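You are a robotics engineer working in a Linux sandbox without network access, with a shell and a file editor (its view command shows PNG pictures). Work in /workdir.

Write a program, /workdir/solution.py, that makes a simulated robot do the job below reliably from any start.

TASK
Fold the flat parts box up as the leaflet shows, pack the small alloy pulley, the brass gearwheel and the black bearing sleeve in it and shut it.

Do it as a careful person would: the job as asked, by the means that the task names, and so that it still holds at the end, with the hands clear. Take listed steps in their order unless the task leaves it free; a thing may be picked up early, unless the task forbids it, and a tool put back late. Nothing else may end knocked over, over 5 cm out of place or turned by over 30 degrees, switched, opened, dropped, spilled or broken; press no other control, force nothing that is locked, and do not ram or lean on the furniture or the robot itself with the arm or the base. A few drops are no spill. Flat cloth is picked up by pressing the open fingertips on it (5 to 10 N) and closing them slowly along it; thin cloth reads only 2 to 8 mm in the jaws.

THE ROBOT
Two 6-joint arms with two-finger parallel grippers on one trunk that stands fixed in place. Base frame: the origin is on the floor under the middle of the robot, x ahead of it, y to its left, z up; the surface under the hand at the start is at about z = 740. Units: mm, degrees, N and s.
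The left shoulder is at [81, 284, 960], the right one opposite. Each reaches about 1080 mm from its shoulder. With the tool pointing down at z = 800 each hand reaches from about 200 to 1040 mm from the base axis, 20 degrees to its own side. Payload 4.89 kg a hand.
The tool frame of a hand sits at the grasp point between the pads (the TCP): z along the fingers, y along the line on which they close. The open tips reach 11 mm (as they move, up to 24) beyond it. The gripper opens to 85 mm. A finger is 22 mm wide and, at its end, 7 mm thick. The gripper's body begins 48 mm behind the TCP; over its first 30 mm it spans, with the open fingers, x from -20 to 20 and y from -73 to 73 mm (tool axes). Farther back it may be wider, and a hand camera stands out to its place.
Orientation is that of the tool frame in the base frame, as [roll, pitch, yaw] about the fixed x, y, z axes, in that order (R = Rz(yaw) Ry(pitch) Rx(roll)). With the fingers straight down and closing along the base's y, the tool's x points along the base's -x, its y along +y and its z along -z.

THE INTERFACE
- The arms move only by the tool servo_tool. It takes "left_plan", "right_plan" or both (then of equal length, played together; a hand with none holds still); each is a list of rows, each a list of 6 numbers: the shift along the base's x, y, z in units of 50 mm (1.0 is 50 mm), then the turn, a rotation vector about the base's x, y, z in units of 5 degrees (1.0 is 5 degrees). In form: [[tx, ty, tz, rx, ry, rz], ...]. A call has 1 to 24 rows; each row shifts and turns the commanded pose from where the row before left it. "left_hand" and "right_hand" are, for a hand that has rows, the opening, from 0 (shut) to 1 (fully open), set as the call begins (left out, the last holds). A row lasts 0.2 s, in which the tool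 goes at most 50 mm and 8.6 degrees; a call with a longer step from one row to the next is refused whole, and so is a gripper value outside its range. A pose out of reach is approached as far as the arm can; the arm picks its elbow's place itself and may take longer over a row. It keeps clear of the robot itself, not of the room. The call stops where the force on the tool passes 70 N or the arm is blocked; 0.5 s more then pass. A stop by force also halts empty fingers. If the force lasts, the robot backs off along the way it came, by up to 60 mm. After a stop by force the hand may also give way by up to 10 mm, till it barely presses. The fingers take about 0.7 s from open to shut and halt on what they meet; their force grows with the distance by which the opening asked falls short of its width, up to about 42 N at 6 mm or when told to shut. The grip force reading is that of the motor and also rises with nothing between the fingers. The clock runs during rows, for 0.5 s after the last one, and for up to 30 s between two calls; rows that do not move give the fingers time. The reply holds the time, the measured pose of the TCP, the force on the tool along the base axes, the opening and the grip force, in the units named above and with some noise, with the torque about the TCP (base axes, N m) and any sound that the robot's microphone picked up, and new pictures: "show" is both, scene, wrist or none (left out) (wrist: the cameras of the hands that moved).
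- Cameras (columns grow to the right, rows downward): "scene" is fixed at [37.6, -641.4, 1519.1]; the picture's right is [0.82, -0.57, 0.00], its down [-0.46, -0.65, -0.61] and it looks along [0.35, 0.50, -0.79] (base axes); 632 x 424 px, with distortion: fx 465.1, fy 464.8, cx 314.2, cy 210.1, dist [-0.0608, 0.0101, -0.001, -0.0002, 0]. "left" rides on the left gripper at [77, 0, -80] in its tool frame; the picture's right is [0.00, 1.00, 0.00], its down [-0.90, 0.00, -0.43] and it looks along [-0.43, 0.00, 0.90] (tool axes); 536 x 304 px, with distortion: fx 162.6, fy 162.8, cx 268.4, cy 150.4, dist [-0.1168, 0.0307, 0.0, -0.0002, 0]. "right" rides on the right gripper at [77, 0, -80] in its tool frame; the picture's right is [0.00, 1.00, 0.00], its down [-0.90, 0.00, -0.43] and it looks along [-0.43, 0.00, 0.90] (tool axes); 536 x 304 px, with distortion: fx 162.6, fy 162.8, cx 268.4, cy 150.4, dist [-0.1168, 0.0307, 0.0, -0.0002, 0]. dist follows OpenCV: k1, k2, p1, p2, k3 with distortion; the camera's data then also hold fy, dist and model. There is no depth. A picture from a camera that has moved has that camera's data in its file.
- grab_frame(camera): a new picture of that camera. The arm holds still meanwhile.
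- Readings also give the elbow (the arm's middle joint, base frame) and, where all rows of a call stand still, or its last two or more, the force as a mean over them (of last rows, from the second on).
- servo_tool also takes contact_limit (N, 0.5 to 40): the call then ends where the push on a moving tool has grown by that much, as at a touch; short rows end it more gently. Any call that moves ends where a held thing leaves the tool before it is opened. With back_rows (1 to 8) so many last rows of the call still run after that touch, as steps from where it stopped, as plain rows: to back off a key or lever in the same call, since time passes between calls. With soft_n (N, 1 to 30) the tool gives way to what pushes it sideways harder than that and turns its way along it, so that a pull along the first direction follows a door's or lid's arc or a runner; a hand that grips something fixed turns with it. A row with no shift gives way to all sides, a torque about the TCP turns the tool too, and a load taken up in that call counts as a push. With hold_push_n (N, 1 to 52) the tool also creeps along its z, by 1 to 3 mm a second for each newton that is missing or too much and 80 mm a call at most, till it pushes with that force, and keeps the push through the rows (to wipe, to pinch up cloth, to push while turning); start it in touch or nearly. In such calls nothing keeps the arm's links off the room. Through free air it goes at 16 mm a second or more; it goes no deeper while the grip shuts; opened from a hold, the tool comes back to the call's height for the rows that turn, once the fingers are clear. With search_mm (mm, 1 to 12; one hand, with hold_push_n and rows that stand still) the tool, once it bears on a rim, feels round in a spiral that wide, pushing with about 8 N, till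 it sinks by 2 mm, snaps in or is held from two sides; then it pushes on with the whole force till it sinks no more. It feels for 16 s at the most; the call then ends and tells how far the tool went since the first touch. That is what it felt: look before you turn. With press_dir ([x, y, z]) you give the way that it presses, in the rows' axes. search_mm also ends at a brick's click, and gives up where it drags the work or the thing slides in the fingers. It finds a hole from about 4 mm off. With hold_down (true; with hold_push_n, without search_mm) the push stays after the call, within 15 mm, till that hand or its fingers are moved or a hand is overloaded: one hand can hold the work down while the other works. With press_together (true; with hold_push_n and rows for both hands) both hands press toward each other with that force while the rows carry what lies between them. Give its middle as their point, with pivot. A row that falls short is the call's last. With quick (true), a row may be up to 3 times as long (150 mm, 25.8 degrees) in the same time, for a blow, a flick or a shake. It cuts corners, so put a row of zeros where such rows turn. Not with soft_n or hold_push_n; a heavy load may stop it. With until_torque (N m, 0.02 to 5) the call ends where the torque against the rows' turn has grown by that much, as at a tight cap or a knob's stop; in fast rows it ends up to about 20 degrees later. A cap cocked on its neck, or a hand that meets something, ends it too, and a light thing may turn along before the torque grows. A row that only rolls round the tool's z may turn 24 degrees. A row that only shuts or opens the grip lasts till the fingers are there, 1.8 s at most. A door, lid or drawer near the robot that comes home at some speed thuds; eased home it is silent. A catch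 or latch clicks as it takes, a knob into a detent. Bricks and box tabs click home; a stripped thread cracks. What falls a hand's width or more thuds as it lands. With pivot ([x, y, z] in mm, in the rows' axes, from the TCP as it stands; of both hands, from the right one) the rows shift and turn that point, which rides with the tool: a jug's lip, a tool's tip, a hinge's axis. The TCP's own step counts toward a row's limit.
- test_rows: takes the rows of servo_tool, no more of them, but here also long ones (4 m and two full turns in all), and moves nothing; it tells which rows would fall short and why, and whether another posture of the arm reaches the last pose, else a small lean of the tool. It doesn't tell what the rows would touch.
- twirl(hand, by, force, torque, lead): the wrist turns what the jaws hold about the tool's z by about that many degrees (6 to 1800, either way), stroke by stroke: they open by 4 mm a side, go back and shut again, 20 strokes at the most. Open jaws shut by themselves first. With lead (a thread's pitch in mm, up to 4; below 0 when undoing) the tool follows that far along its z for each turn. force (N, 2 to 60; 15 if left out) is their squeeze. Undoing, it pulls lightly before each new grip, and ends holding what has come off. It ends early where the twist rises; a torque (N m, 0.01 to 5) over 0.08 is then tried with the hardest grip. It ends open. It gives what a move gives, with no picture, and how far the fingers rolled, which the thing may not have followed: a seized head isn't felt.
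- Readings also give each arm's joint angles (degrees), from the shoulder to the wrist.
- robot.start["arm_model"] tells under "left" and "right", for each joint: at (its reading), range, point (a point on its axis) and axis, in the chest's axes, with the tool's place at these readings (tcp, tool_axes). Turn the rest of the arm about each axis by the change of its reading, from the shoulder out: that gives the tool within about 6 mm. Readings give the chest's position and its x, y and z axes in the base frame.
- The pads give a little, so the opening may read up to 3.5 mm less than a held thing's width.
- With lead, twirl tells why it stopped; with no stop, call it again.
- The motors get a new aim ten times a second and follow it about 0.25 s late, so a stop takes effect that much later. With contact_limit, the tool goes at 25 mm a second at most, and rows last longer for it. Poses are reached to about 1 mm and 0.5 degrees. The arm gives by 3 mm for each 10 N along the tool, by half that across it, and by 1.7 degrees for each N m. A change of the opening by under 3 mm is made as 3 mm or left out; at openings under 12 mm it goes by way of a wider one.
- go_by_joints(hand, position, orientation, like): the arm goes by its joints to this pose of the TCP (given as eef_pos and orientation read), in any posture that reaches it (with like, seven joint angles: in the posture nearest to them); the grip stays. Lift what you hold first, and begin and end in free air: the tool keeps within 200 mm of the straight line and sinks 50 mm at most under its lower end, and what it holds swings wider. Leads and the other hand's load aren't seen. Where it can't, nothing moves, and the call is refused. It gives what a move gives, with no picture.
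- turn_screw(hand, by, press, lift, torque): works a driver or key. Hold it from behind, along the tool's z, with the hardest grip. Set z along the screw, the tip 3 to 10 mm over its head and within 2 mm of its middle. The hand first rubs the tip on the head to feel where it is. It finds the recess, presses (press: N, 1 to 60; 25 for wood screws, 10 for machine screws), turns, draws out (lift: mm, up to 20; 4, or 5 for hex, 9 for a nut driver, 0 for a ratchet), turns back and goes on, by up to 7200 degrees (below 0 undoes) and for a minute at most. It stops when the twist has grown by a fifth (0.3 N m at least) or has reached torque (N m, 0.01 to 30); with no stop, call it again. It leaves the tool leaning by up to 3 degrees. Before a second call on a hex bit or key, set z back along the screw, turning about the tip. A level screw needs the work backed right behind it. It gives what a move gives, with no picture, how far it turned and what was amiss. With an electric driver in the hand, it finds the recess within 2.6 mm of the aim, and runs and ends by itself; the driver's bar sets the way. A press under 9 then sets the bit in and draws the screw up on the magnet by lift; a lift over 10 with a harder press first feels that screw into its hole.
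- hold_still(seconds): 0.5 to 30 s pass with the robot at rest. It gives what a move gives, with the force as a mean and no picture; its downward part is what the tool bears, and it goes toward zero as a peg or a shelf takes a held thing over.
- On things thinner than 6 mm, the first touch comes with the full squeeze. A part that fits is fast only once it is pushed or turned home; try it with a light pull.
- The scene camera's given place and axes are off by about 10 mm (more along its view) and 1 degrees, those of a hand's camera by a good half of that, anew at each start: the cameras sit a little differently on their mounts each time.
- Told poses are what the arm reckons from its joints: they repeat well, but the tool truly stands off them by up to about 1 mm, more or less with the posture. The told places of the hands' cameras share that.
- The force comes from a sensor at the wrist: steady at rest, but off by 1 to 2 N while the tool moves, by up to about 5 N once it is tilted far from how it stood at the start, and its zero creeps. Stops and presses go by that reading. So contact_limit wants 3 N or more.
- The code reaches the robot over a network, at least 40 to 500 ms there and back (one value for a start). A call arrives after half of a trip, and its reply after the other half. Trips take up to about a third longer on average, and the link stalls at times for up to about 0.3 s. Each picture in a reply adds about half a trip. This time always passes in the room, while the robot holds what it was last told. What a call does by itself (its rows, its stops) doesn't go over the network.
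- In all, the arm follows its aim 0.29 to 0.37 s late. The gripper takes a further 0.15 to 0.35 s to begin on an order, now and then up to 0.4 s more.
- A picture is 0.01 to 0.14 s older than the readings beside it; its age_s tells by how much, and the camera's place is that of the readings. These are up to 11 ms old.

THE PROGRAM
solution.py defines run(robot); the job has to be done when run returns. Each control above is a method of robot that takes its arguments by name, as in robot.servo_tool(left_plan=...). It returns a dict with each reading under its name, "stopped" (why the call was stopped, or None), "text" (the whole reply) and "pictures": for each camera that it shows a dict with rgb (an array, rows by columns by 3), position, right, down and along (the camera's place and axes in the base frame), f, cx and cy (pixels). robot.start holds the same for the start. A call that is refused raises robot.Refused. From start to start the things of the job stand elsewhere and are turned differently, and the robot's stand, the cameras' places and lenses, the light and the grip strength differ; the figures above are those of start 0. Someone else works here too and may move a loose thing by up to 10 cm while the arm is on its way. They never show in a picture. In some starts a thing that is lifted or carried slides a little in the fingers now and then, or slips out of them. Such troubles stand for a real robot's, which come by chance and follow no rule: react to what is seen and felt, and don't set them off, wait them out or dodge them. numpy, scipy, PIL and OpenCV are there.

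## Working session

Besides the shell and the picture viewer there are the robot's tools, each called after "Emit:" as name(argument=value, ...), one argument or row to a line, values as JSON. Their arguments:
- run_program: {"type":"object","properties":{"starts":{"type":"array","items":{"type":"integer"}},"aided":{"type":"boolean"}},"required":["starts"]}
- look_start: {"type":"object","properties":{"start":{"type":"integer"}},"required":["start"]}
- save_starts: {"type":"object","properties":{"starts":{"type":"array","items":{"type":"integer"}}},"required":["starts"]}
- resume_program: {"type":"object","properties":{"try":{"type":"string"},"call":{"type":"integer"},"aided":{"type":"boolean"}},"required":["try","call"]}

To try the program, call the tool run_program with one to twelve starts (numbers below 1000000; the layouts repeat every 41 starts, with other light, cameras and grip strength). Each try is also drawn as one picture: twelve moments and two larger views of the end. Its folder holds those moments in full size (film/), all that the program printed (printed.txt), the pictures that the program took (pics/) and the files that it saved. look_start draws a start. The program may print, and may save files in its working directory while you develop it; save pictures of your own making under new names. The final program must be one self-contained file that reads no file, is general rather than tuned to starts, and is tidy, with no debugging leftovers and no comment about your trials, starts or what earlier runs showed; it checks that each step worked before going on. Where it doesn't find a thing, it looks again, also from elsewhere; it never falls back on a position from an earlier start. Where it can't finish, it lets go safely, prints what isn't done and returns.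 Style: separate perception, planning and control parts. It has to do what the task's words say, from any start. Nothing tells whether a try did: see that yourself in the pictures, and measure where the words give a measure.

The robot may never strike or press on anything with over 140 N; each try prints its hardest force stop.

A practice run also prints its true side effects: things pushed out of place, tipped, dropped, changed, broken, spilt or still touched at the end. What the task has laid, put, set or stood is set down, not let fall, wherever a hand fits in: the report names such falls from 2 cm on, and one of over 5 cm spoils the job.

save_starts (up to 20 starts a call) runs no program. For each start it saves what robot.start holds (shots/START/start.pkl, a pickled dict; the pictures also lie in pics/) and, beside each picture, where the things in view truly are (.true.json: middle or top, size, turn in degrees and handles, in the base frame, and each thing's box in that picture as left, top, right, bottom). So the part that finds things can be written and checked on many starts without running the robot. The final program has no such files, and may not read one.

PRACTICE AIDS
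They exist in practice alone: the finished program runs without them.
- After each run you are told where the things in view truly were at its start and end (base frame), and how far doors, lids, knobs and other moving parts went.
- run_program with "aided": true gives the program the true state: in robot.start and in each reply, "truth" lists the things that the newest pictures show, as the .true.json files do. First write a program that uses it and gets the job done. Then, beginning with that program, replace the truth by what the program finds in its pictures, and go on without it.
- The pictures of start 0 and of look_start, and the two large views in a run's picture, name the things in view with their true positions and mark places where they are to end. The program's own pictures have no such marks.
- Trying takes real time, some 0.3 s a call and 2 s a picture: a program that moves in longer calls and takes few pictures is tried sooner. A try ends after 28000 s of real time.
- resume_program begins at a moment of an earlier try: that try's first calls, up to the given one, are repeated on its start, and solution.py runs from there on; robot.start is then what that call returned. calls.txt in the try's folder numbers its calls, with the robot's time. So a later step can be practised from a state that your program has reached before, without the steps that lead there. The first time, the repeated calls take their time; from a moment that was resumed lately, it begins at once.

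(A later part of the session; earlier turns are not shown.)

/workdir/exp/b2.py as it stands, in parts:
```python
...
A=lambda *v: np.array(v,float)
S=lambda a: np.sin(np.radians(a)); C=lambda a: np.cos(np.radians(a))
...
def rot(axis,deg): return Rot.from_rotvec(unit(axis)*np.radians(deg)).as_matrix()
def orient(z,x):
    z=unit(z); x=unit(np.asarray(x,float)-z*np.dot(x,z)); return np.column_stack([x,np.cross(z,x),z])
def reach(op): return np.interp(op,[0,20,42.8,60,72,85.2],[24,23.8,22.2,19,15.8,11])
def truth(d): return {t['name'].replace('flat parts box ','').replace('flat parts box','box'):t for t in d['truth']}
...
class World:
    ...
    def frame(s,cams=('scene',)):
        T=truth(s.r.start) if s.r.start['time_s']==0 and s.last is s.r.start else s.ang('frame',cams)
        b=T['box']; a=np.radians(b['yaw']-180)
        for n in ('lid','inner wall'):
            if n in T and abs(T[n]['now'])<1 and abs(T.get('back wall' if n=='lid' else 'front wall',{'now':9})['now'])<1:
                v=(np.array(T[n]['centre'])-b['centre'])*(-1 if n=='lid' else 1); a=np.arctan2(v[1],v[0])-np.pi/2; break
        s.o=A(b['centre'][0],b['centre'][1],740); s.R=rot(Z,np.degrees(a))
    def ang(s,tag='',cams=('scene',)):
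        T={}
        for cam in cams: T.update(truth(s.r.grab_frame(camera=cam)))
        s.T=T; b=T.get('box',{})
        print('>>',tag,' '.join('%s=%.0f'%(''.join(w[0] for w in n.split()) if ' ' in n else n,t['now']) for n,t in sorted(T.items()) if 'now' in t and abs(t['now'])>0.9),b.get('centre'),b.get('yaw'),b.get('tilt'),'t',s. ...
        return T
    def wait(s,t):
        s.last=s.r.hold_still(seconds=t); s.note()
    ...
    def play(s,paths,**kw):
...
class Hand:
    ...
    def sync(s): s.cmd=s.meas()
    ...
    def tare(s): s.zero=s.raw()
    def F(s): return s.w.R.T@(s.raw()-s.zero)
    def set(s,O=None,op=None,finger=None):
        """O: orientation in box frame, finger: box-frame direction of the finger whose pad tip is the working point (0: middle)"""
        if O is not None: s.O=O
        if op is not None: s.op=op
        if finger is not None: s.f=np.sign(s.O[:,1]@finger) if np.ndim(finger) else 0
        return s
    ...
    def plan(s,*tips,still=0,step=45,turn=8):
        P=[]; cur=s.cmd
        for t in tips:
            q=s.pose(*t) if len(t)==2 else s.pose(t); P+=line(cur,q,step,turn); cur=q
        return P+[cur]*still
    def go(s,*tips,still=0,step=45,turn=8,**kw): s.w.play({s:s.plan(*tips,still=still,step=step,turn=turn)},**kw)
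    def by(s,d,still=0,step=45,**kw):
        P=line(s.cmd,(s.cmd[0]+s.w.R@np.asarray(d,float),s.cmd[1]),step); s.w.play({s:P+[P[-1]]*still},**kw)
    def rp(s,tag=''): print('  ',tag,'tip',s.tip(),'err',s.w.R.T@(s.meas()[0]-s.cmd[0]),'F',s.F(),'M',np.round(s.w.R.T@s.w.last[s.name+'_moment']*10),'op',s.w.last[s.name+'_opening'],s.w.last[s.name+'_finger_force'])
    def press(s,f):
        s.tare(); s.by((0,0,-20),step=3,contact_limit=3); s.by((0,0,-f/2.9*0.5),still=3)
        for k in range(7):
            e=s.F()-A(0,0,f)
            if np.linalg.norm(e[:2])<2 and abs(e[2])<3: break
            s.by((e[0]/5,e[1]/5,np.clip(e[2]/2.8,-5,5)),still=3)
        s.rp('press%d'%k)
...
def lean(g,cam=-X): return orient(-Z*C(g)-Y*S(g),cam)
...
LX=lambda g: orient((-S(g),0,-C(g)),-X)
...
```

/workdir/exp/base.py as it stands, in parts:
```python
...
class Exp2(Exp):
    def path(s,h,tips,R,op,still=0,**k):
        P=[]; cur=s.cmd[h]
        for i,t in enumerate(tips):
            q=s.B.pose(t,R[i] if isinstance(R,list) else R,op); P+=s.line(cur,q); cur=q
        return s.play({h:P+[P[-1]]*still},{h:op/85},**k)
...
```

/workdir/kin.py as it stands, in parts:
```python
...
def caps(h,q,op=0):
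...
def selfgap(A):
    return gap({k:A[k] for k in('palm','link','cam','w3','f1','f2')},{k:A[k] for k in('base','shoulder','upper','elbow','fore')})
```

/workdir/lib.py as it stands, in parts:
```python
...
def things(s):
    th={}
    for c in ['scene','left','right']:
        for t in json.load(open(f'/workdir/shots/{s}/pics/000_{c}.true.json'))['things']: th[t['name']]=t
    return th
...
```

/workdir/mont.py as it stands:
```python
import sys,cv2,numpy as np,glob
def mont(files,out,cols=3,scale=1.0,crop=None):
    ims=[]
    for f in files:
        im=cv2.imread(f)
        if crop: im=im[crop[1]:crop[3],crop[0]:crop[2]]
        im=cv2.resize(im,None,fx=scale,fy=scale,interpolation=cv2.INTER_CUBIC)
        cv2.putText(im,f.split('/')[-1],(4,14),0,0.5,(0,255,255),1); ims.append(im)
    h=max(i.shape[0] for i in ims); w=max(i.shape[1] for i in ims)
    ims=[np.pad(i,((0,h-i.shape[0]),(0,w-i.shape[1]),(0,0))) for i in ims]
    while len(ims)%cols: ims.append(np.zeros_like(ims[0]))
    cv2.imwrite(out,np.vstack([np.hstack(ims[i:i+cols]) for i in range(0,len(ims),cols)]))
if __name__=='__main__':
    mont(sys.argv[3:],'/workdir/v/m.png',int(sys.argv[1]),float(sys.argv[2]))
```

Emit:
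resume_program(
  try="038_start1",
  call=204,
  aided=true,
)

```text
start 1: the program ran to its end; ended at 401 s after 3 calls; force stops 1, the hardest at 112 N; side effects: parts box front is still touched; parts box inner is still touched; parts box lid is still touched; picture: runs/039_start1/film.png
truly, at the start (base frame, mm): flat parts box middle [430.0, -211.0, 741.0], turned 179.0 degrees; small alloy pulley middle [574.0, 94.0, 748.0], turned -22.0 degrees; flat parts box inside top [430.0, -212.0, 743.0], turned 179.0 degrees; brass gearwheel middle [469.0, 100.0, 748.0], turned 33.0 degrees; black bearing sleeve middle [558.0, 176.0, 748.0], turned -41.0 degrees; flat parts box left back ear middle [546.0, -326.0, 741.0], turned to 0.0 degrees (shut 90.0, open 0.0); flat parts box left side middle [549.0, -213.0, 741.0], turned to 0.0 degrees (shut 90.0, open 0.0); leaflet middle [789.0, -98.0, 873.0], turned -84.0 degrees; flat parts box left lid wing middle [533.0, -438.0, 741.0], turned to 0.0 degrees (shut 90.0, open 0.0); flat parts box back wall middle [428.0, -324.0, 741.0], turned to -0.0 degrees (shut 90.0, open 0.0); flat parts box left front ear middle [551.0, -101.0, 741.0], turned to -0.0 degrees (shut 90.0, open 0.0); flat parts box lid middle [426.0, -432.0, 741.0], turned to 0.0 degrees (shut 90.0, open 0.0); flat parts box front wall middle [433.0, -97.0, 741.0], turned to -0.0 degrees (shut 90.0, open 0.0); flat parts box wall top middle [434.0, -67.0, 741.0], turned to -0.0 degrees (shut 90.0, open 0.0); flat parts box inner wall middle [434.0, -38.0, 741.0], turned to -0.0 degrees (shut 90.0, open 0.0); flat parts box right back ear middle [310.0, -321.0, 741.0], turned to 0.0 degrees (shut 90.0, open 0.0)
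truly, at the end (base frame, mm): flat parts box middle [455.0, -258.0, 742.0], turned -165.0 degrees; small alloy pulley middle [574.0, 94.0, 748.0], turned -22.0 degrees; flat parts box inside top [455.0, -259.0, 743.0], turned -165.0 degrees; brass gearwheel middle [469.0, 100.0, 748.0], turned 33.0 degrees; black bearing sleeve middle [558.0, 176.0, 748.0], turned -41.0 degrees; flat parts box wall top middle [434.0, -178.0, 795.0], turned to 79.9 degrees (shut 90.0, open 0.0); flat parts box inner wall middle [435.0, -180.0, 770.0], turned to 100.5 degrees (shut 90.0, open 0.0); flat parts box front wall middle [433.0, -174.0, 768.0], turned to 90.4 degrees (shut 90.0, open 0.0); flat parts box lid flap middle [525.0, -524.0, 828.0], turned to 98.4 degrees (shut 90.0, open 0.0); flat parts box right front ear middle [373.0, -193.0, 769.0], turned to 90.0 degrees (shut 90.0, open 0.0); flat parts box lid middle [509.0, -465.0, 776.0], turned to 24.6 degrees (shut 90.0, open 0.0); flat parts box left side middle [544.0, -234.0, 768.0], turned to 89.0 degrees (shut 90.0, open 0.0); flat parts box right side middle [366.0, -281.0, 768.0], turned to 89.0 degrees (shut 90.0, open 0.0); flat parts box left lid wing middle [590.0, -438.0, 796.0], turned to 95.5 degrees (shut 90.0, open 0.0); flat parts box right lid wing middle [426.0, -481.0, 796.0], turned to 97.3 degrees (shut 90.0, open 0.0); flat parts box left back ear middle [537.0, -323.0, 769.0], turned to 88.6 degrees (shut 90.0, open 0.0)
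truly, parts that move: flat parts box left back ear turns from 90 (shut) to 0 (open) degrees: 0 at the start, 0 to 88.6 on the way, 88.6 at the end; flat parts box left side turns from 90 (shut) to 0 (open) degrees: 0 at the start, 0 to 89 on the way, 89 at the end; flat parts box left lid wing turns from 90 (shut) to 0 (open) degrees: 0 at the start, 0 to 95.6 on the way, 95.5 at the end; flat parts box back wall turns from 90 (shut) to 0 (open) degrees: -0 at the start, -2 to 64.8 on the way, 0 at the end; flat parts box left front ear turns from 90 (shut) to 0 (open) degrees: -0 at the start, -0 to -0 on the way, -0 at the end; flat parts box lid turns from 90 (shut) to 0 (open) degrees: 0 at the start, -0.7 to 45 on the way, 24.6 at the end; flat parts box front wall turns from 90 (shut) to 0 (open) degrees: -0 at the start, -0 to 90.4 on the way, 90.4 at the end; flat parts box wall top turns from 90 (shut) to 0 (open) degrees: -0 at the start, -0 to 83.8 on the way, 79.9 at the end
STOP stopped in row 5 (right hand): the force on the tool passed its limit at 112 N (the readings are from after the stop); the commanded pose is now the measured one
>> quit fw=90 iw=100 lbe=89 llw=96 ls=89 lid=24 lf=98 rfe=90 rlw=97 rs=89 wt=80 [455.0, -258.0, 742.0] -165.0 0 t 400.3
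```

```bash
cd /workdir && ls runs/038_start1/pics/*.png | tr '\n' ' '; python3 mont.py 3 0.8 $(ls runs/038_start1/pics/*.png | tail -6) runs/038_start1/film/{09,10,11}*.png
```

```text
runs/038_start1/pics/227_right.png runs/038_start1/pics/229_right.png runs/038_start1/pics/236_left.png runs/038_start1/pics/237_right.png runs/038_start1/pics/241_right.png runs/038_start1/pics/243_right.png runs/038_start1/pics/246_right.png runs/038_start1/pics/247_left.png runs/038_start1/pics/250_right.png runs/038_start1/pics/251_left.png 
```

View /workdir/v/m.png

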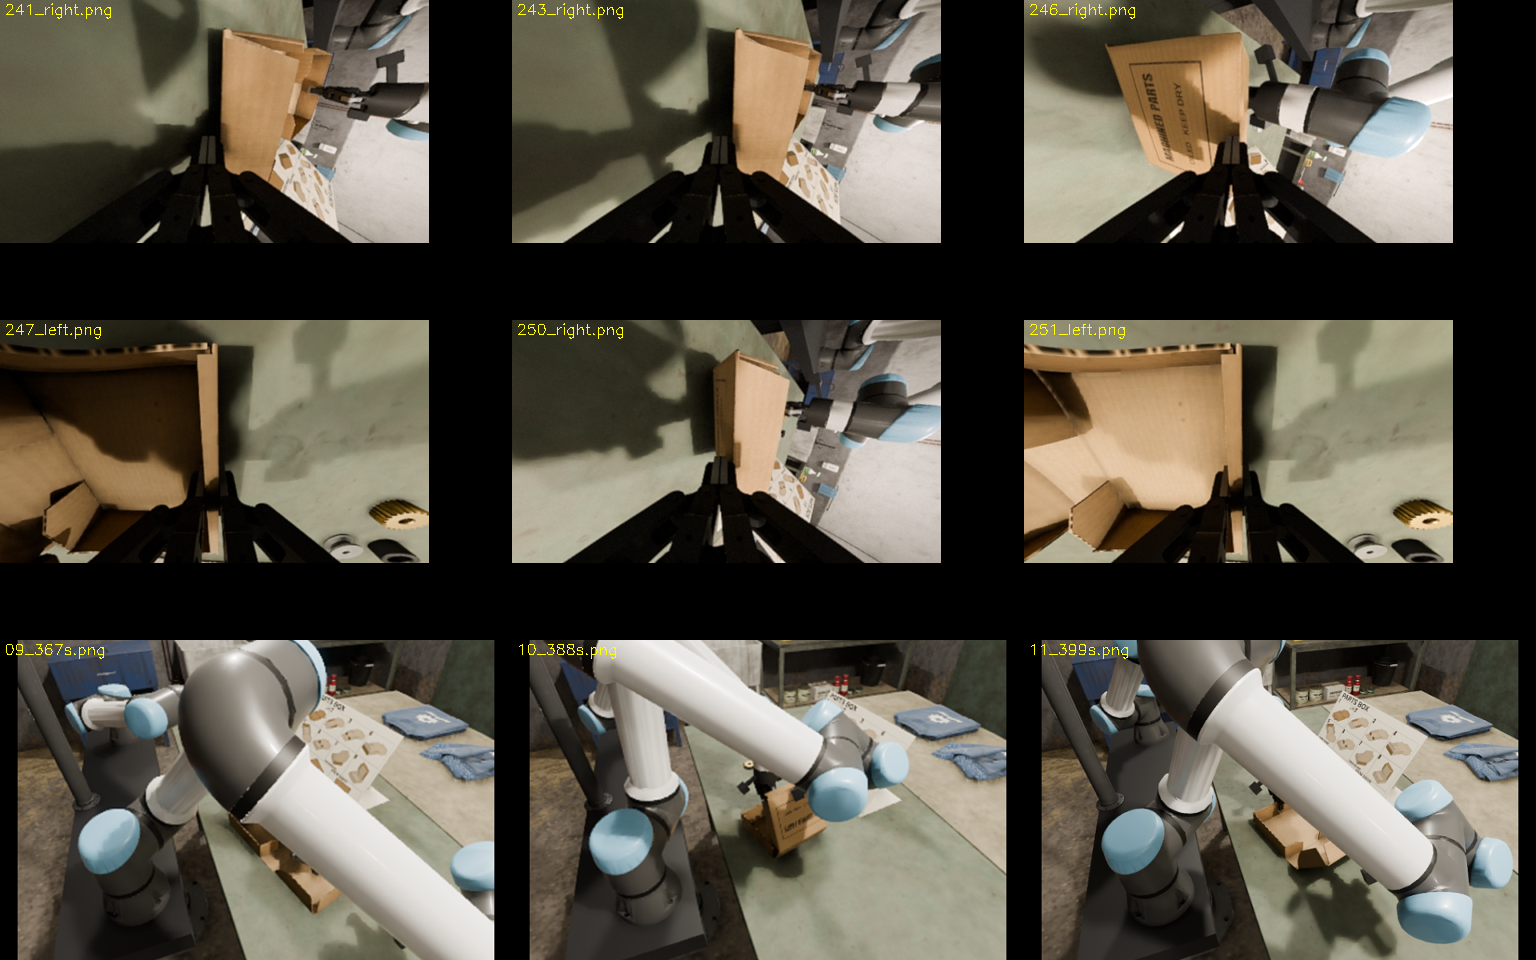

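```bash
cd /workdir
cat > t3.py <<'EOF'
import sys; sys.path.insert(0,'exp')
from b2 import *; import kin
def pose(o,yaw,tip,R,op):
    B=rot(Z,yaw); Q=B@R; return np.r_[o,740]+B@np.array(tip,float)-Q[:,2]*reach(op),Q
H=A(0,-86.6,1.5)
for o,yaw in (((459,-270),15),((430,-200),0),((430,-260),5),((420,-150),10)):
  for g in (0,20):
    q=None; print(o,yaw,g)
    for th in (0,30,55,75,92):
        T=rot(X,th); q,ok=kin.ik('right',*pose(o,yaw,H+T@(A(0,83.3,25)-H),T@LX(g),9),q); c=kin.caps('right',q)
        print('  ',th,ok,q.round(0),'self %.0f'%kin.gap({k:c[k] for k in('w1','w2','cam','w3')},{k:c[k] for k in('base','shoulder','upper')})[0],'%.0f %s %s'%kin.selfgap(c),'low %.0f'%min(min(v[0][2],v[1][2])-v[2]-740 for k,v in c.items() if k in('w1','w2','w3','fore')))
EOF
python3 t3.py; grep -n "" runs/038_start1/calls.txt | sed -n '186,196p' | tr '\n' ';'
```

```text
(459, -270) 15 0
   0 True [ 14.  16. 133. 149.  90.  -1.] self 193 77 w3 fore low 149
   30 True [ -9.   5. 131. 123.  63. -27.] self 199 73 w3 fore low 208
   55 True [-25.  11. 121.  89.  51. -56.] self 215 71 w3 fore low 207
   75 True [-34.  24. 110.  64.  50. -77.] self 227 71 w3 fore low 173
   92 True [-38.  39.  99.  45.  53. -92.] self 231 71 w3 fore low 106
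(459, -270) 15 20
   0 True [ 14.  23. 117. 120.  90.  -1.] self 255 77 w3 fore low 139
   30 True [ -4.  16. 115. 100.  70. -30.] self 260 74 w3 fore low 200
   55 True [-18.  21. 106.  75.  62. -57.] self 258 73 w3 fore low 202
   75 True [-26.  33.  96.  55.  62. -77.] self 257 73 w3 fore low 170
   92 True [-30.  45.  86.  39.  65. -92.] self 253 73 w3 fore low 107
(430, -200) 0 0
   0 True [ 23.  20. 127. 147.  90.  23.] self 218 77 w3 fore low 149
   30 True [  0.   4. 138. 142.  60.   0.] self 168 72 w3 fore low 208
   55 True [-22.  -1. 139. 110.  41. -35.] self 150 70 w3 fore low 207
   75 True [-36.  10. 131.  76.  38. -70.] self 131 70 w3 fore low 173
   92 True [-43.  27. 123.  57.  43. -92.] self 142 70 w3 fore low 106
(430, -200) 0 20
   0 True [ 19.  26. 113. 120.  84.  18.] self 265 76 w3 fore low 139
   30 True [  1.  12. 122. 112.  62. -10.] self 237 73 w3 fore low 200
   55 True [-16.  11. 122.  88.  50. -44.] self 210 71 w3 fore low 202
   75 True [-27.  21. 116.  66.  49. -72.] self 195 71 w3 fore low 170
   92 True [-34.  33. 110.  51.  54. -92.] self 196 71 w3 fore low 107
(430, -260) 5 0
   0 True [ 16.  16. 134. 149.  90.  11.] self 189 77 w3 fore low 149
   30 True [ -9.   0. 138. 131.  61. -16.] self 166 72 w3 fore low 208
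   55 True [-29.   2. 133.  96.  47. -50.] self 152 71 w3 fore low 207
   75 True [-40.  16. 123.  70.  47. -76.] self 163 71 w3 fore low 173
   92 True [-46.  31. 114.  53.  51. -92.] self 181 71 w3 fore low 106
(430, -260) 5 20
   0 True [ 14.  22. 119. 121.  87.   8.] self 248 77 w3 fore low 139
   30 True [ -5.  11. 122. 106.  66. -21.] self 236 73 w3 fore low 200
   55 True [-21.  14. 117.  81.  58. -53.] self 217 72 w3 fore low 202
   75 True [-31.  25. 109.  61.  58. -76.] self 216 72 w3 fore low 170
   92 True [-36.  38. 101.  47.  61. -92.] self 222 72 w3 fore low 107
(420, -150) 10 0
   0 True [ 30.  21. 125. 146.  90.  20.] self 228 77 w3 fore low 149
   30 True [  8.   7. 134. 139.  60.  -2.] self 186 72 w3 fore low 208
   55 True [-13.   4. 134. 109.  41. -36.] self 181 70 w3 fore low 207
   75 True [-25.  14. 126.  75.  38. -70.] self 168 69 w3 fore low 173
   92 True [-32.  30. 117.  54.  42. -92.] self 177 70 w3 fore low 106
(420, -150) 10 20
   0 True [ 27.  27. 110. 118.  84.  16.] self 273 76 w3 fore low 139
   30 True [  9.  15. 118. 110.  62. -12.] self 252 73 w3 fore low 200
   55 True [ -7.  15. 117.  86.  50. -45.] self 237 71 w3 fore low 202
   75 True [-17.  24. 111.  63.  49. -72.] self 221 71 w3 fore low 170
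   92 True [-23.  36. 103.  48.  53. -92.] self 218 71 w3 fore low 107
186:186 368.5 s servo_tool;187:187 372.6 s servo_tool;188:188 374.5 s servo_tool;189:189 374.7 s grab_frame;190:190 375.0 s grab_frame;191:191 376.4 s hold_still;192:192 377.7 s servo_tool;193:193 380.0 s servo_tool;194:194 380.2 s grab_frame;195:195 382.2 s servo_tool;196:196 382.4 s grab_frame;
```

```bash
cd /workdir && cat >> exp/b2.py <<'EOF'
HB=A(0,-86.6,1.5)
def tipped(th,p=A(0,83.3,25),O=LX(0),dz=0): T=rot(X,th); return HB+T@(p-HB)+Z*dz,T@O
def pack(w,L,parts):
    for (x,y,d),to,cam in zip(parts,((-40,-28),(40,-28),(0,30)),(-X,-X,Y)):
        p=w.R.T@(A(x,y,740)-w.o); L.set(orient(-Z,cam),75,0)
        L.go(p+Z*120,p+Z*10,still=2); L.tare(); L.set(op=d-7); L.go(p+Z*3,still=5)
        L.go(p+Z*100,A(*to,100),still=4); L.rp('carry'); L.go(A(*to,20),A(*to,5.5),step=20,still=3); L.rp('down')
        L.set(op=d+10); L.by((0,0,0),still=3); L.by((0,0,110))
EOF
cat > exp/g3.py <<'EOF'
def main(w,L,R):
    w.o=A(458,-271,740); w.R=rot(Z,15); L.op=0; L.set(LX(0),40,0)
    L.by((0,0,0),still=3); L.by((0,0,110)); L.go((0,330,200))
    R.set(LX(0),40,0); R.go((0,-330,130),(0,83.3,130),(0,83.3,25),still=2); R.tare(); R.set(op=0); R.go((0,83.3,25),still=4); R.rp('pinch')
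    R.go(*[tipped(t,dz=-2) for t in range(0,46,5)],still=2); R.rp('45'); w.ang('45',('right','left'))
    R.go(*[tipped(t,dz=-2) for t in range(50,91,5)],still=2); R.rp('90'); w.ang('90',('right','left')); w.wait(4)
    R.go(*[tipped(t,dz=-1) for t in range(85,51,-5)],still=2); R.rp('55'); w.ang('55',('right','left')); w.wait(0.5)
    R.go(*[tipped(t) for t in range(50,-1,-5)],still=2); R.rp('0'); w.ang('0',('right','left'))
    R.set(op=40); R.by((0,0,0),still=3); R.by((0,0,200)); R.go((0,-300,330)); 
    L.set(LX(0),85,0); L.go((0,100,200)); w.frame(('left','right')); w.wait(0.5)
    pack(w,L,((574,94,52),(469,100,47),(558,176,44)))
    w.ang('packed',('left','right')); w.wait(0.5)
EOF
cat exp/b2.py exp/g3.py > solution.py
```

```text
(no output)
```

Emit:
resume_program(
  try="038_start1",
  call=191,
  aided=true,
)

```text
start 1: the program ran to its end; ended at 477 s after 47 calls; force stops 0; side effects: none; picture: runs/040_start1/film.png
truly, at the start (base frame, mm): flat parts box middle [430.0, -211.0, 741.0], turned 179.0 degrees; small alloy pulley middle [574.0, 94.0, 748.0], turned -22.0 degrees; flat parts box inside top [430.0, -212.0, 743.0], turned 179.0 degrees; brass gearwheel middle [469.0, 100.0, 748.0], turned 33.0 degrees; black bearing sleeve middle [558.0, 176.0, 748.0], turned -41.0 degrees; flat parts box left back ear middle [546.0, -326.0, 741.0], turned to 0.0 degrees (shut 90.0, open 0.0); flat parts box left side middle [549.0, -213.0, 741.0], turned to 0.0 degrees (shut 90.0, open 0.0); leaflet middle [789.0, -98.0, 873.0], turned -84.0 degrees; flat parts box left lid wing middle [533.0, -438.0, 741.0], turned to 0.0 degrees (shut 90.0, open 0.0); flat parts box back wall middle [428.0, -324.0, 741.0], turned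 to -0.0 degrees (shut 90.0, open 0.0); flat parts box left front ear middle [551.0, -101.0, 741.0], turned to -0.0 degrees (shut 90.0, open 0.0); flat parts box lid middle [426.0, -432.0, 741.0], turned to 0.0 degrees (shut 90.0, open 0.0); flat parts box front wall middle [433.0, -97.0, 741.0], turned to -0.0 degrees (shut 90.0, open 0.0); flat parts box wall top middle [434.0, -67.0, 741.0], turned to -0.0 degrees (shut 90.0, open 0.0); flat parts box inner wall middle [434.0, -38.0, 741.0], turned to -0.0 degrees (shut 90.0, open 0.0); flat parts box right back ear middle [310.0, -321.0, 741.0], turned to 0.0 degrees (shut 90.0, open 0.0)
truly, at the end (base frame, mm): flat parts box middle [391.0, -405.0, 741.0], turned -165.0 degrees; small alloy pulley middle [573.0, 106.0, 748.0], turned -31.0 degrees; flat parts box inside top [392.0, -406.0, 743.0], turned -165.0 degrees; brass gearwheel middle [469.0, 100.0, 748.0], turned 32.0 degrees; black bearing sleeve middle [449.0, -243.0, 748.0], turned -40.0 degrees; flat parts box wall top middle [370.0, -324.0, 795.0], turned to 79.7 degrees (shut 90.0, open 0.0); flat parts box front wall middle [369.0, -321.0, 768.0], turned to 89.6 degrees (shut 90.0, open 0.0); flat parts box inner wall middle [371.0, -327.0, 770.0], turned to 99.4 degrees (shut 90.0, open 0.0); flat parts box left side middle [480.0, -381.0, 768.0], turned to 89.0 degrees (shut 90.0, open 0.0); flat parts box lid flap middle [455.0, -649.0, 877.0], turned to 98.1 degrees (shut 90.0, open 0.0); flat parts box left back ear middle [473.0, -470.0, 769.0], turned to 87.7 degrees (shut 90.0, open 0.0); flat parts box left lid wing middle [522.0, -567.0, 835.0], turned to 95.4 degrees (shut 90.0, open 0.0); flat parts box right side middle [302.0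, -428.0, 768.0], turned to 89.0 degrees (shut 90.0, open 0.0); flat parts box back wall middle [419.0, -510.0, 757.0], turned to 34.3 degrees (shut 90.0, open 0.0); flat parts box lid middle [442.0, -597.0, 816.0], turned to -1.2 degrees (shut 90.0, open 0.0); flat parts box right back ear middle [352.0, -504.0, 769.0], turned to 84.4 degrees (shut 90.0, open 0.0)
truly, parts that move: flat parts box left back ear turns from 90 (shut) to 0 (open) degrees: 0 at the start, 0 to 89.5 on the way, 87.7 at the end; flat parts box left side turns from 90 (shut) to 0 (open) degrees: 0 at the start, 0 to 89 on the way, 89 at the end; flat parts box left lid wing turns from 90 (shut) to 0 (open) degrees: 0 at the start, 0 to 95.6 on the way, 95.4 at the end; flat parts box back wall turns from 90 (shut) to 0 (open) degrees: -0 at the start, -0.1 to 88.7 on the way, 34.3 at the end; flat parts box left front ear turns from 90 (shut) to 0 (open) degrees: -0 at the start, -0 to -0 on the way, -0 at the end; flat parts box lid turns from 90 (shut) to 0 (open) degrees: 0 at the start, -1.2 to 3.3 on the way, -1.2 at the end; flat parts box front wall turns from 90 (shut) to 0 (open) degrees: -0 at the start, -0 to 90.5 on the way, 89.6 at the end; flat parts box wall top turns from 90 (shut) to 0 (open) degrees: -0 at the start, -0 to 83.8 on the way, 79.7 at the end
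   pinch tip [-0.3 83.2 25.7] err [-0.4 -0.1  0.6] F [-0.4  0.1 -0.2] M [ 1.  1. -0.] op 9.6 27.9
   45 tip [  0.1  16.4 138. ] err [-0.1 -0.3  1.8] F [-0.4  0.3  3.5] M [-3. -0. -0.] op 9.6 27.4
>> 45 bw=40 fw=90 iw=98 lbe=88 ls=89 lid=3 rbe=85 rfe=90 rlw=97 rs=89 wt=82 [465.0, -298.0, 803.0] -165.0 43 t 393.6
   90 tip [  -0.1 -110.1  171.5] err [-0.2  0.1  2.1] F [-0.5 -3.5  7.1] M [-3. -1.  0.] op 9.6 27.5
>> 90 bw=89 fw=90 iw=99 lbe=90 llw=96 ls=89 rbe=90 rfe=90 rlw=97 rs=89 wt=82 [480.0, -355.0, 828.0] -165.0 89 t 397.3
   55 tip [ -0.4  -8.4 155. ] err [-0.4  0.1  1.8] F [ 0.2 -0.7  1.1] M [ 0.  0. -0.] op 9.6 27.5
>> 55 bw=55 fw=90 iw=99 lbe=88 ls=89 rbe=87 rfe=90 rlw=97 rs=89 wt=81 [467.0, -305.0, 813.0] -165.0 55 t 405.4
   0 tip [-0.5 83.4 26.5] err [-0.6  0.1  1.4] F [-0.4  0.   1. ] M [ 0. -2.  0.] op 9.6 28.5
>> 0 bw=34 fw=90 iw=99 lbe=88 ls=89 lid=-1 rbe=84 rfe=90 rlw=97 rs=89 wt=81 [458.0, -271.0, 742.0] -165.0 0 t 410.7
>> frame bw=34 fw=90 iw=99 lbe=88 llw=95 ls=89 lf=98 rbe=84 rfe=90 rlw=97 rs=89 wt=80 [457.0, -271.0, 741.0] -165.0 0 t 420.5
STOP stopped in row 5 (left hand): the held thing left the tool; the commanded pose is now the measured one
   carry tip [176.2 277.3  99.9] err [0. 0. 0.] F [-0.2  0.4  0.7] M [-1.  2.  0.] op 44.9 0.1
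   down tip [-40.2 -28.5  10.1] err [-0.1 -0.5  3. ] F [0.9 1.1 6.5] M [-1.  1.  0.] op 53.5 0.7
STOP stopped in row 5 (left hand): the held thing left the tool; the commanded pose is now the measured one
   carry tip [ 95.  290.6 100. ] err [0. 0. 0.] F [0.1 0.2 0.2] M [-1.  1.  0.] op 39.9 0.0
   down tip [ 39.9 -27.5   5.5] err [-0.1  0.5  0. ] F [-0.3 -0.   0.4] M [-0.  0.  0.] op 39.9 0.1
   carry tip [ -0.8  30.2 100. ] err [-0.8  0.2 -0.6] F [-0.6 -0.4 -1. ] M [-0.  2.  0.] op 43.9 26.9
   down tip [-0.6 29.5  5.5] err [-0.7 -0.4 -0.6] F [-0.2 -0.  -1.2] M [-0.  2.  0.] op 43.9 27.5
>> packed bw=34 fw=90 iw=99 lbe=88 llw=95 ls=89 lid=-1 lf=98 rbe=84 rs=89 wt=80 [391.0, -405.0, 741.0] -165.0 0 t 474.8
```

View /workdir/runs/040_start1/film.png

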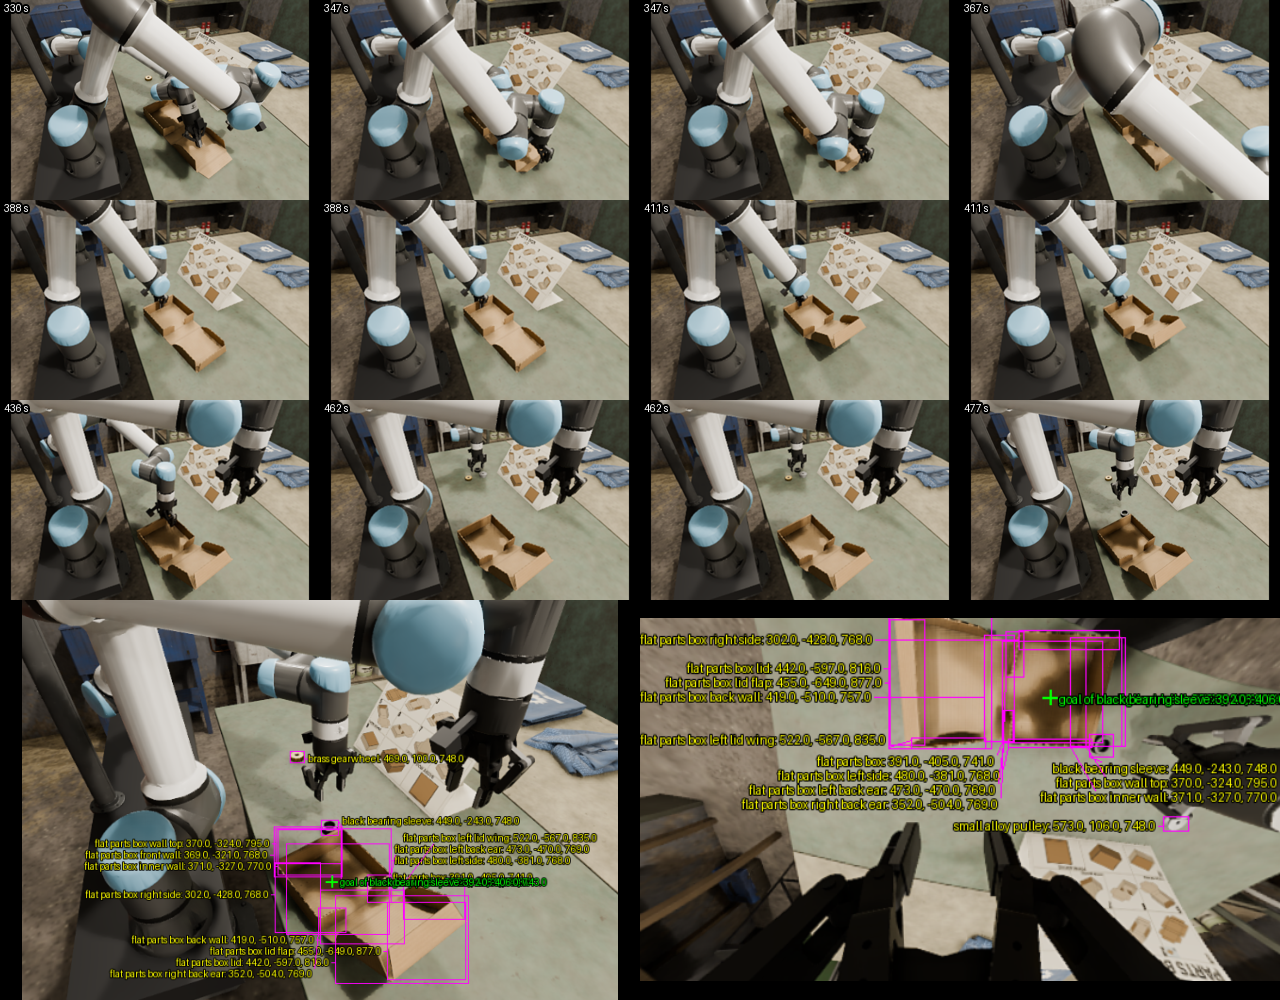

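```bash
cd /workdir && tail -32 runs/040_start1/calls.txt | tr '\n' ';'; python3 -c "
import lib,json
for n,t in lib.things(1).items():
    if 'box' not in n: print(json.dumps(t)[:400])"
```

```text
207 407.2 s hold_still;208 410.7 s servo_tool;209 410.9 s grab_frame;210 411.3 s grab_frame;211 413.7 s servo_tool;212 415.5 s servo_tool;213 418.2 s servo_tool;214 420.5 s servo_tool;215 420.7 s grab_frame;216 421.0 s grab_frame;217 422.3 s hold_still;218 425.6 s servo_tool;219 428.1 s servo_tool;220 429.7 s servo_tool;221 436.0 s servo_tool;222 439.1 s servo_tool;223 440.5 s servo_tool;224 444.4 s servo_tool;225 447.0 s servo_tool;226 448.7 s servo_tool;227 453.8 s servo_tool;228 456.1 s servo_tool;229 457.6 s servo_tool;230 461.8 s servo_tool;231 464.5 s servo_tool;232 468.8 s servo_tool;233 471.3 s servo_tool;234 473.3 s servo_tool;235 474.8 s servo_tool;236 475.1 s grab_frame;237 475.4 s grab_frame;238 476.7 s hold_still;{"name": "small alloy pulley", "centre": [574.0, 94.0, 748.0], "size": [52.0, 52.0, 17.0], "yaw": -22.0, "tilt": 0, "foot_top_z": [740.0, 757.0], "box": [405, 90, 433, 114]}
{"name": "brass gearwheel", "centre": [469.0, 100.0, 748.0], "size": [48.0, 47.0, 16.0], "yaw": 33.0, "tilt": 0, "foot_top_z": [740.0, 756.0], "box": [425, 38, 457, 66]}
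{"name": "black bearing sleeve", "centre": [558.0, 176.0, 748.0], "size": [44.0, 44.0, 17.0], "yaw": -41.0, "tilt": 0, "foot_top_z": [740.0, 757.0], "box": [439, 86, 466, 106]}
{"name": "leaflet", "centre": [789.0, -98.0, 873.0], "size": [420.0, 193.0, 265.0], "yaw": -84.0, "tilt": 0, "foot_top_z": [740.0, 1005.0], "box": [250, 138, 538, 312]}
```

```bash
cd /workdir && cat > exp/g4.py <<'EOF'
def main(w,L,R):
    w.o=A(457,-271,740); w.R=rot(Z,15)
    for n,d,to,cam in (('small alloy pulley',52,(-40,-28),-X),('brass gearwheel',47,(40,-28),-X),('black bearing sleeve',44,(0,30),Y)):
      for k in range(3):
        L.set(orient(-Z,cam),75,0); L.go((180,350,160),still=2); L.sync(); T=truth(w.r.grab_frame(camera='left'))
        p=w.R.T@(A(*T[n]['centre'][:2],740)-w.o)
        L.go(p+Z*100,p+Z*10,still=2); L.tare(); L.set(op=0); L.by((0,0,0),still=5); L.rp('grip')
        L.by((0,0,15),step=5,still=3); L.rp('lift')
        if w.last['stopped']: continue
        L.set(op=d); t=L.plan(p+Z*100,A(*to,100),still=4); L.op=0; w.play({L:t}); L.rp('carry')
        if w.last['stopped']: continue
        L.by((0,0,-80)); L.by((0,0,-14),step=7,still=3); L.rp('down')
        L.set(op=d+10); L.by((0,0,0),still=3); L.by((0,0,110)); break
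    w.ang('packed',('left','right')); w.wait(0.5)
EOF
cat exp/b2.py exp/g4.py > solution.py
```

```text
(no output)
```

Emit:
resume_program(
  try="040_start1",
  call=217,
  aided=true,
)

```text
start 1: the program ran to its end; ended at 499 s after 39 calls; force stops 0; side effects: none; picture: runs/041_start1/film.png
truly, at the start (base frame, mm): flat parts box middle [430.0, -211.0, 741.0], turned 179.0 degrees; small alloy pulley middle [574.0, 94.0, 748.0], turned -22.0 degrees; flat parts box inside top [430.0, -212.0, 743.0], turned 179.0 degrees; brass gearwheel middle [469.0, 100.0, 748.0], turned 33.0 degrees; black bearing sleeve middle [558.0, 176.0, 748.0], turned -41.0 degrees; flat parts box left back ear middle [546.0, -326.0, 741.0], turned to 0.0 degrees (shut 90.0, open 0.0); flat parts box left side middle [549.0, -213.0, 741.0], turned to 0.0 degrees (shut 90.0, open 0.0); leaflet middle [789.0, -98.0, 873.0], turned -84.0 degrees; flat parts box left lid wing middle [533.0, -438.0, 741.0], turned to 0.0 degrees (shut 90.0, open 0.0); flat parts box back wall middle [428.0, -324.0, 741.0], turned to -0.0 degrees (shut 90.0, open 0.0); flat parts box left front ear middle [551.0, -101.0, 741.0], turned to -0.0 degrees (shut 90.0, open 0.0); flat parts box lid middle [426.0, -432.0, 741.0], turned to 0.0 degrees (shut 90.0, open 0.0); flat parts box front wall middle [433.0, -97.0, 741.0], turned to -0.0 degrees (shut 90.0, open 0.0); flat parts box wall top middle [434.0, -67.0, 741.0], turned to -0.0 degrees (shut 90.0, open 0.0); flat parts box inner wall middle [434.0, -38.0, 741.0], turned to -0.0 degrees (shut 90.0, open 0.0); flat parts box right back ear middle [310.0, -321.0, 741.0], turned to 0.0 degrees (shut 90.0, open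 0.0)
truly, at the end (base frame, mm): flat parts box middle [457.0, -271.0, 741.0], turned -165.0 degrees; small alloy pulley middle [426.0, -308.0, 751.0], turned -22.0 degrees; flat parts box inside top [458.0, -272.0, 743.0], turned -165.0 degrees; brass gearwheel middle [504.0, -289.0, 751.0], turned 32.0 degrees; black bearing sleeve middle [449.0, -242.0, 751.0], turned -41.0 degrees; flat parts box wall top middle [436.0, -190.0, 795.0], turned to 79.8 degrees (shut 90.0, open 0.0); flat parts box inner wall middle [437.0, -194.0, 770.0], turned to 99.3 degrees (shut 90.0, open 0.0); flat parts box front wall middle [435.0, -187.0, 768.0], turned to 89.6 degrees (shut 90.0, open 0.0); flat parts box right side middle [369.0, -294.0, 768.0], turned to 89.0 degrees (shut 90.0, open 0.0); flat parts box left side middle [546.0, -247.0, 768.0], turned to 89.0 degrees (shut 90.0, open 0.0); flat parts box right back ear middle [419.0, -370.0, 768.0], turned to 84.4 degrees (shut 90.0, open 0.0); flat parts box left back ear middle [540.0, -337.0, 768.0], turned to 85.8 degrees (shut 90.0, open 0.0); flat parts box back wall middle [485.0, -376.0, 757.0], turned to 34.5 degrees (shut 90.0, open 0.0); flat parts box lid flap middle [522.0, -514.0, 878.0], turned to 98.1 degrees (shut 90.0, open 0.0); flat parts box lid middle [509.0, -463.0, 816.0], turned to -1.0 degrees (shut 90.0, open 0.0); flat parts box right lid wing middle [425.0, -476.0, 835.0], turned to 97.3 degrees (shut 90.0, open 0.0)
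truly, parts that move: flat parts box left back ear turns from 90 (shut) to 0 (open) degrees: 0 at the start, 0 to 89.5 on the way, 85.8 at the end; flat parts box left side turns from 90 (shut) to 0 (open) degrees: 0 at the start, 0 to 89 on the way, 89 at the end; flat parts box left lid wing turns from 90 (shut) to 0 (open) degrees: 0 at the start, 0 to 95.5 on the way, 95.4 at the end; flat parts box back wall turns from 90 (shut) to 0 (open) degrees: -0 at the start, -0 to 88.7 on the way, 34.5 at the end; flat parts box left front ear turns from 90 (shut) to 0 (open) degrees: -0 at the start, -0 to -0 on the way, -0 at the end; flat parts box lid turns from 90 (shut) to 0 (open) degrees: 0 at the start, -1 to 3.3 on the way, -1 at the end; flat parts box front wall turns from 90 (shut) to 0 (open) degrees: -0 at the start, -0 to 90.5 on the way, 89.6 at the end; flat parts box wall top turns from 90 (shut) to 0 (open) degrees: -0 at the start, -0 to 83.8 on the way, 79.8 at the end
   grip tip [207.  322.1   4.3] err [-0.5 -0.2  0.2] F [-0.5  0.7  0.6] M [-1.  1.  0.] op 51.5 28.4
   lift tip [207.1 322.1  19.3] err [-0.3 -0.1  0.2] F [-0.9  0.5  0. ] M [-1.  1. -0.] op 51.5 27.8
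   carry tip [-40.2 -27.8 100.1] err [-0.2  0.2  0.2] F [-1.   0.   0.3] M [-1.  1. -0.] op 51.5 27.6
   down tip [-39.5 -28.2   7.4] err [ 0.6 -0.2  1.5] F [-0.7  0.3  3.2] M [-0.  1.  0.] op 51.5 27.7
   grip tip [108.1 355.4   3.2] err [ 0.4  0.2 -0.2] F [-0.6  0.5  0.6] M [-1.  1.  0.] op 47.5 27.4
   lift tip [108.  355.7  18.4] err [ 0.3  0.6 -0. ] F [-0.3  0.1 -1.7] M [-0.  1. -0.] op 47.5 28.1
STOP stopped in row 6 (left hand): the held thing left the tool; the commanded pose is now the measured one
   carry tip [ 85.  225.3  97.6] err [0. 0. 0.] F [-0.1 -0.4  0. ] M [0. 1. 0.] op 19.1 2.0
   grip tip [ 97.1 381.5   3.7] err [ 0.1 -0.3  0.4] F [-0.3  0.4  0.6] M [-1.  1.  0.] op 47.2 27.8
   lift tip [ 97.  381.5  18.3] err [-0.1 -0.3 -0. ] F [-0.6  0.5 -1.5] M [-0.  1. -0.] op 47.2 28.1
   carry tip [ 39.9 -28.7 100.2] err [ 0.1 -0.6  0.2] F [-0.3 -0.  -1.5] M [-1.  1.  0.] op 47.2 27.5
   down tip [ 40.3 -29.1   6.9] err [ 0.5 -1.1  0.9] F [-0.3  0.  -0.8] M [0. 1. 0.] op 47.2 28.3
   grip tip [213.2 405.3   3. ] err [-0.1 -0.3  0.3] F [-0.6  0.1  0.7] M [-0.  1.  0.] op 43.9 27.8
   lift tip [213.1 405.5  17.8] err [-0.2 -0.   0.1] F [-0.9  0.5 -0.8] M [-0.  0.  0.] op 43.9 27.8
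   carry tip [  0.1  30.  100.2] err [0.1 0.  0.2] F [-0.3  0.  -0.8] M [-1.  1. -0.] op 43.9 27.4
   down tip [-0.1 30.1  6.3] err [-0.2  0.1  0.3] F [-0.3 -0.  -0.4] M [0. 1. 0.] op 43.9 27.8
>> packed bw=34 fw=90 iw=99 lbe=86 ls=89 lid=-1 lf=98 rbe=84 rlw=97 rs=89 wt=80 [457.0, -271.0, 741.0] -165.0 0 t 496.6
```

```bash
cd /workdir
tail -1 runs/041_start1/calls.txt; cat > exp/g5.py <<'EOF'
def main(w,L,R):
    w.o=A(457,-271,740); w.R=rot(Z,15)
    L.set(lean(50),0,0); L.go((0,110,130),(0,86,72),still=3); L.press(15)
    R.set(lean(-75),0,0); s=130
    a1=lambda a,r=53+s,k=4: A(0,-86.6-r*C(a)-k*S(a),1.5+r*S(a)-k*C(a))
    a2=lambda l,k=3: A(0,-86.6+s*S(l)-k*C(l),54.5+s*C(l)+k*S(l))
    R.go((0,-380,200),(0,-340,90),a1(24),still=2); R.sync(); R.tare()
    R.go(*[a1(a) for a in range(30,91,6)],still=2); R.rp('up'); w.ang('up',('right',))
    for ls in ((10,20,30,40),(50,60),(66,72),(78,),(84,),(88,),(91,)):
        R.go(*[(a2(l),lean(-75+l*0.6)) for l in ls],still=2,step=12); R.rp(ls[-1]); w.ang('',('right',))
        if R.F()[2]>25: break
    w.wait(5); R.by((0,-10,40),step=5); w.ang('released',('right','left')); R.by((0,-60,100)); L.by((0,20,60)); w.wait(5); w.ang('end',('right','left','scene'))
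EOF
cat exp/b2.py exp/g5.py > solution.py
```

```text
256 498.6 s hold_still
```

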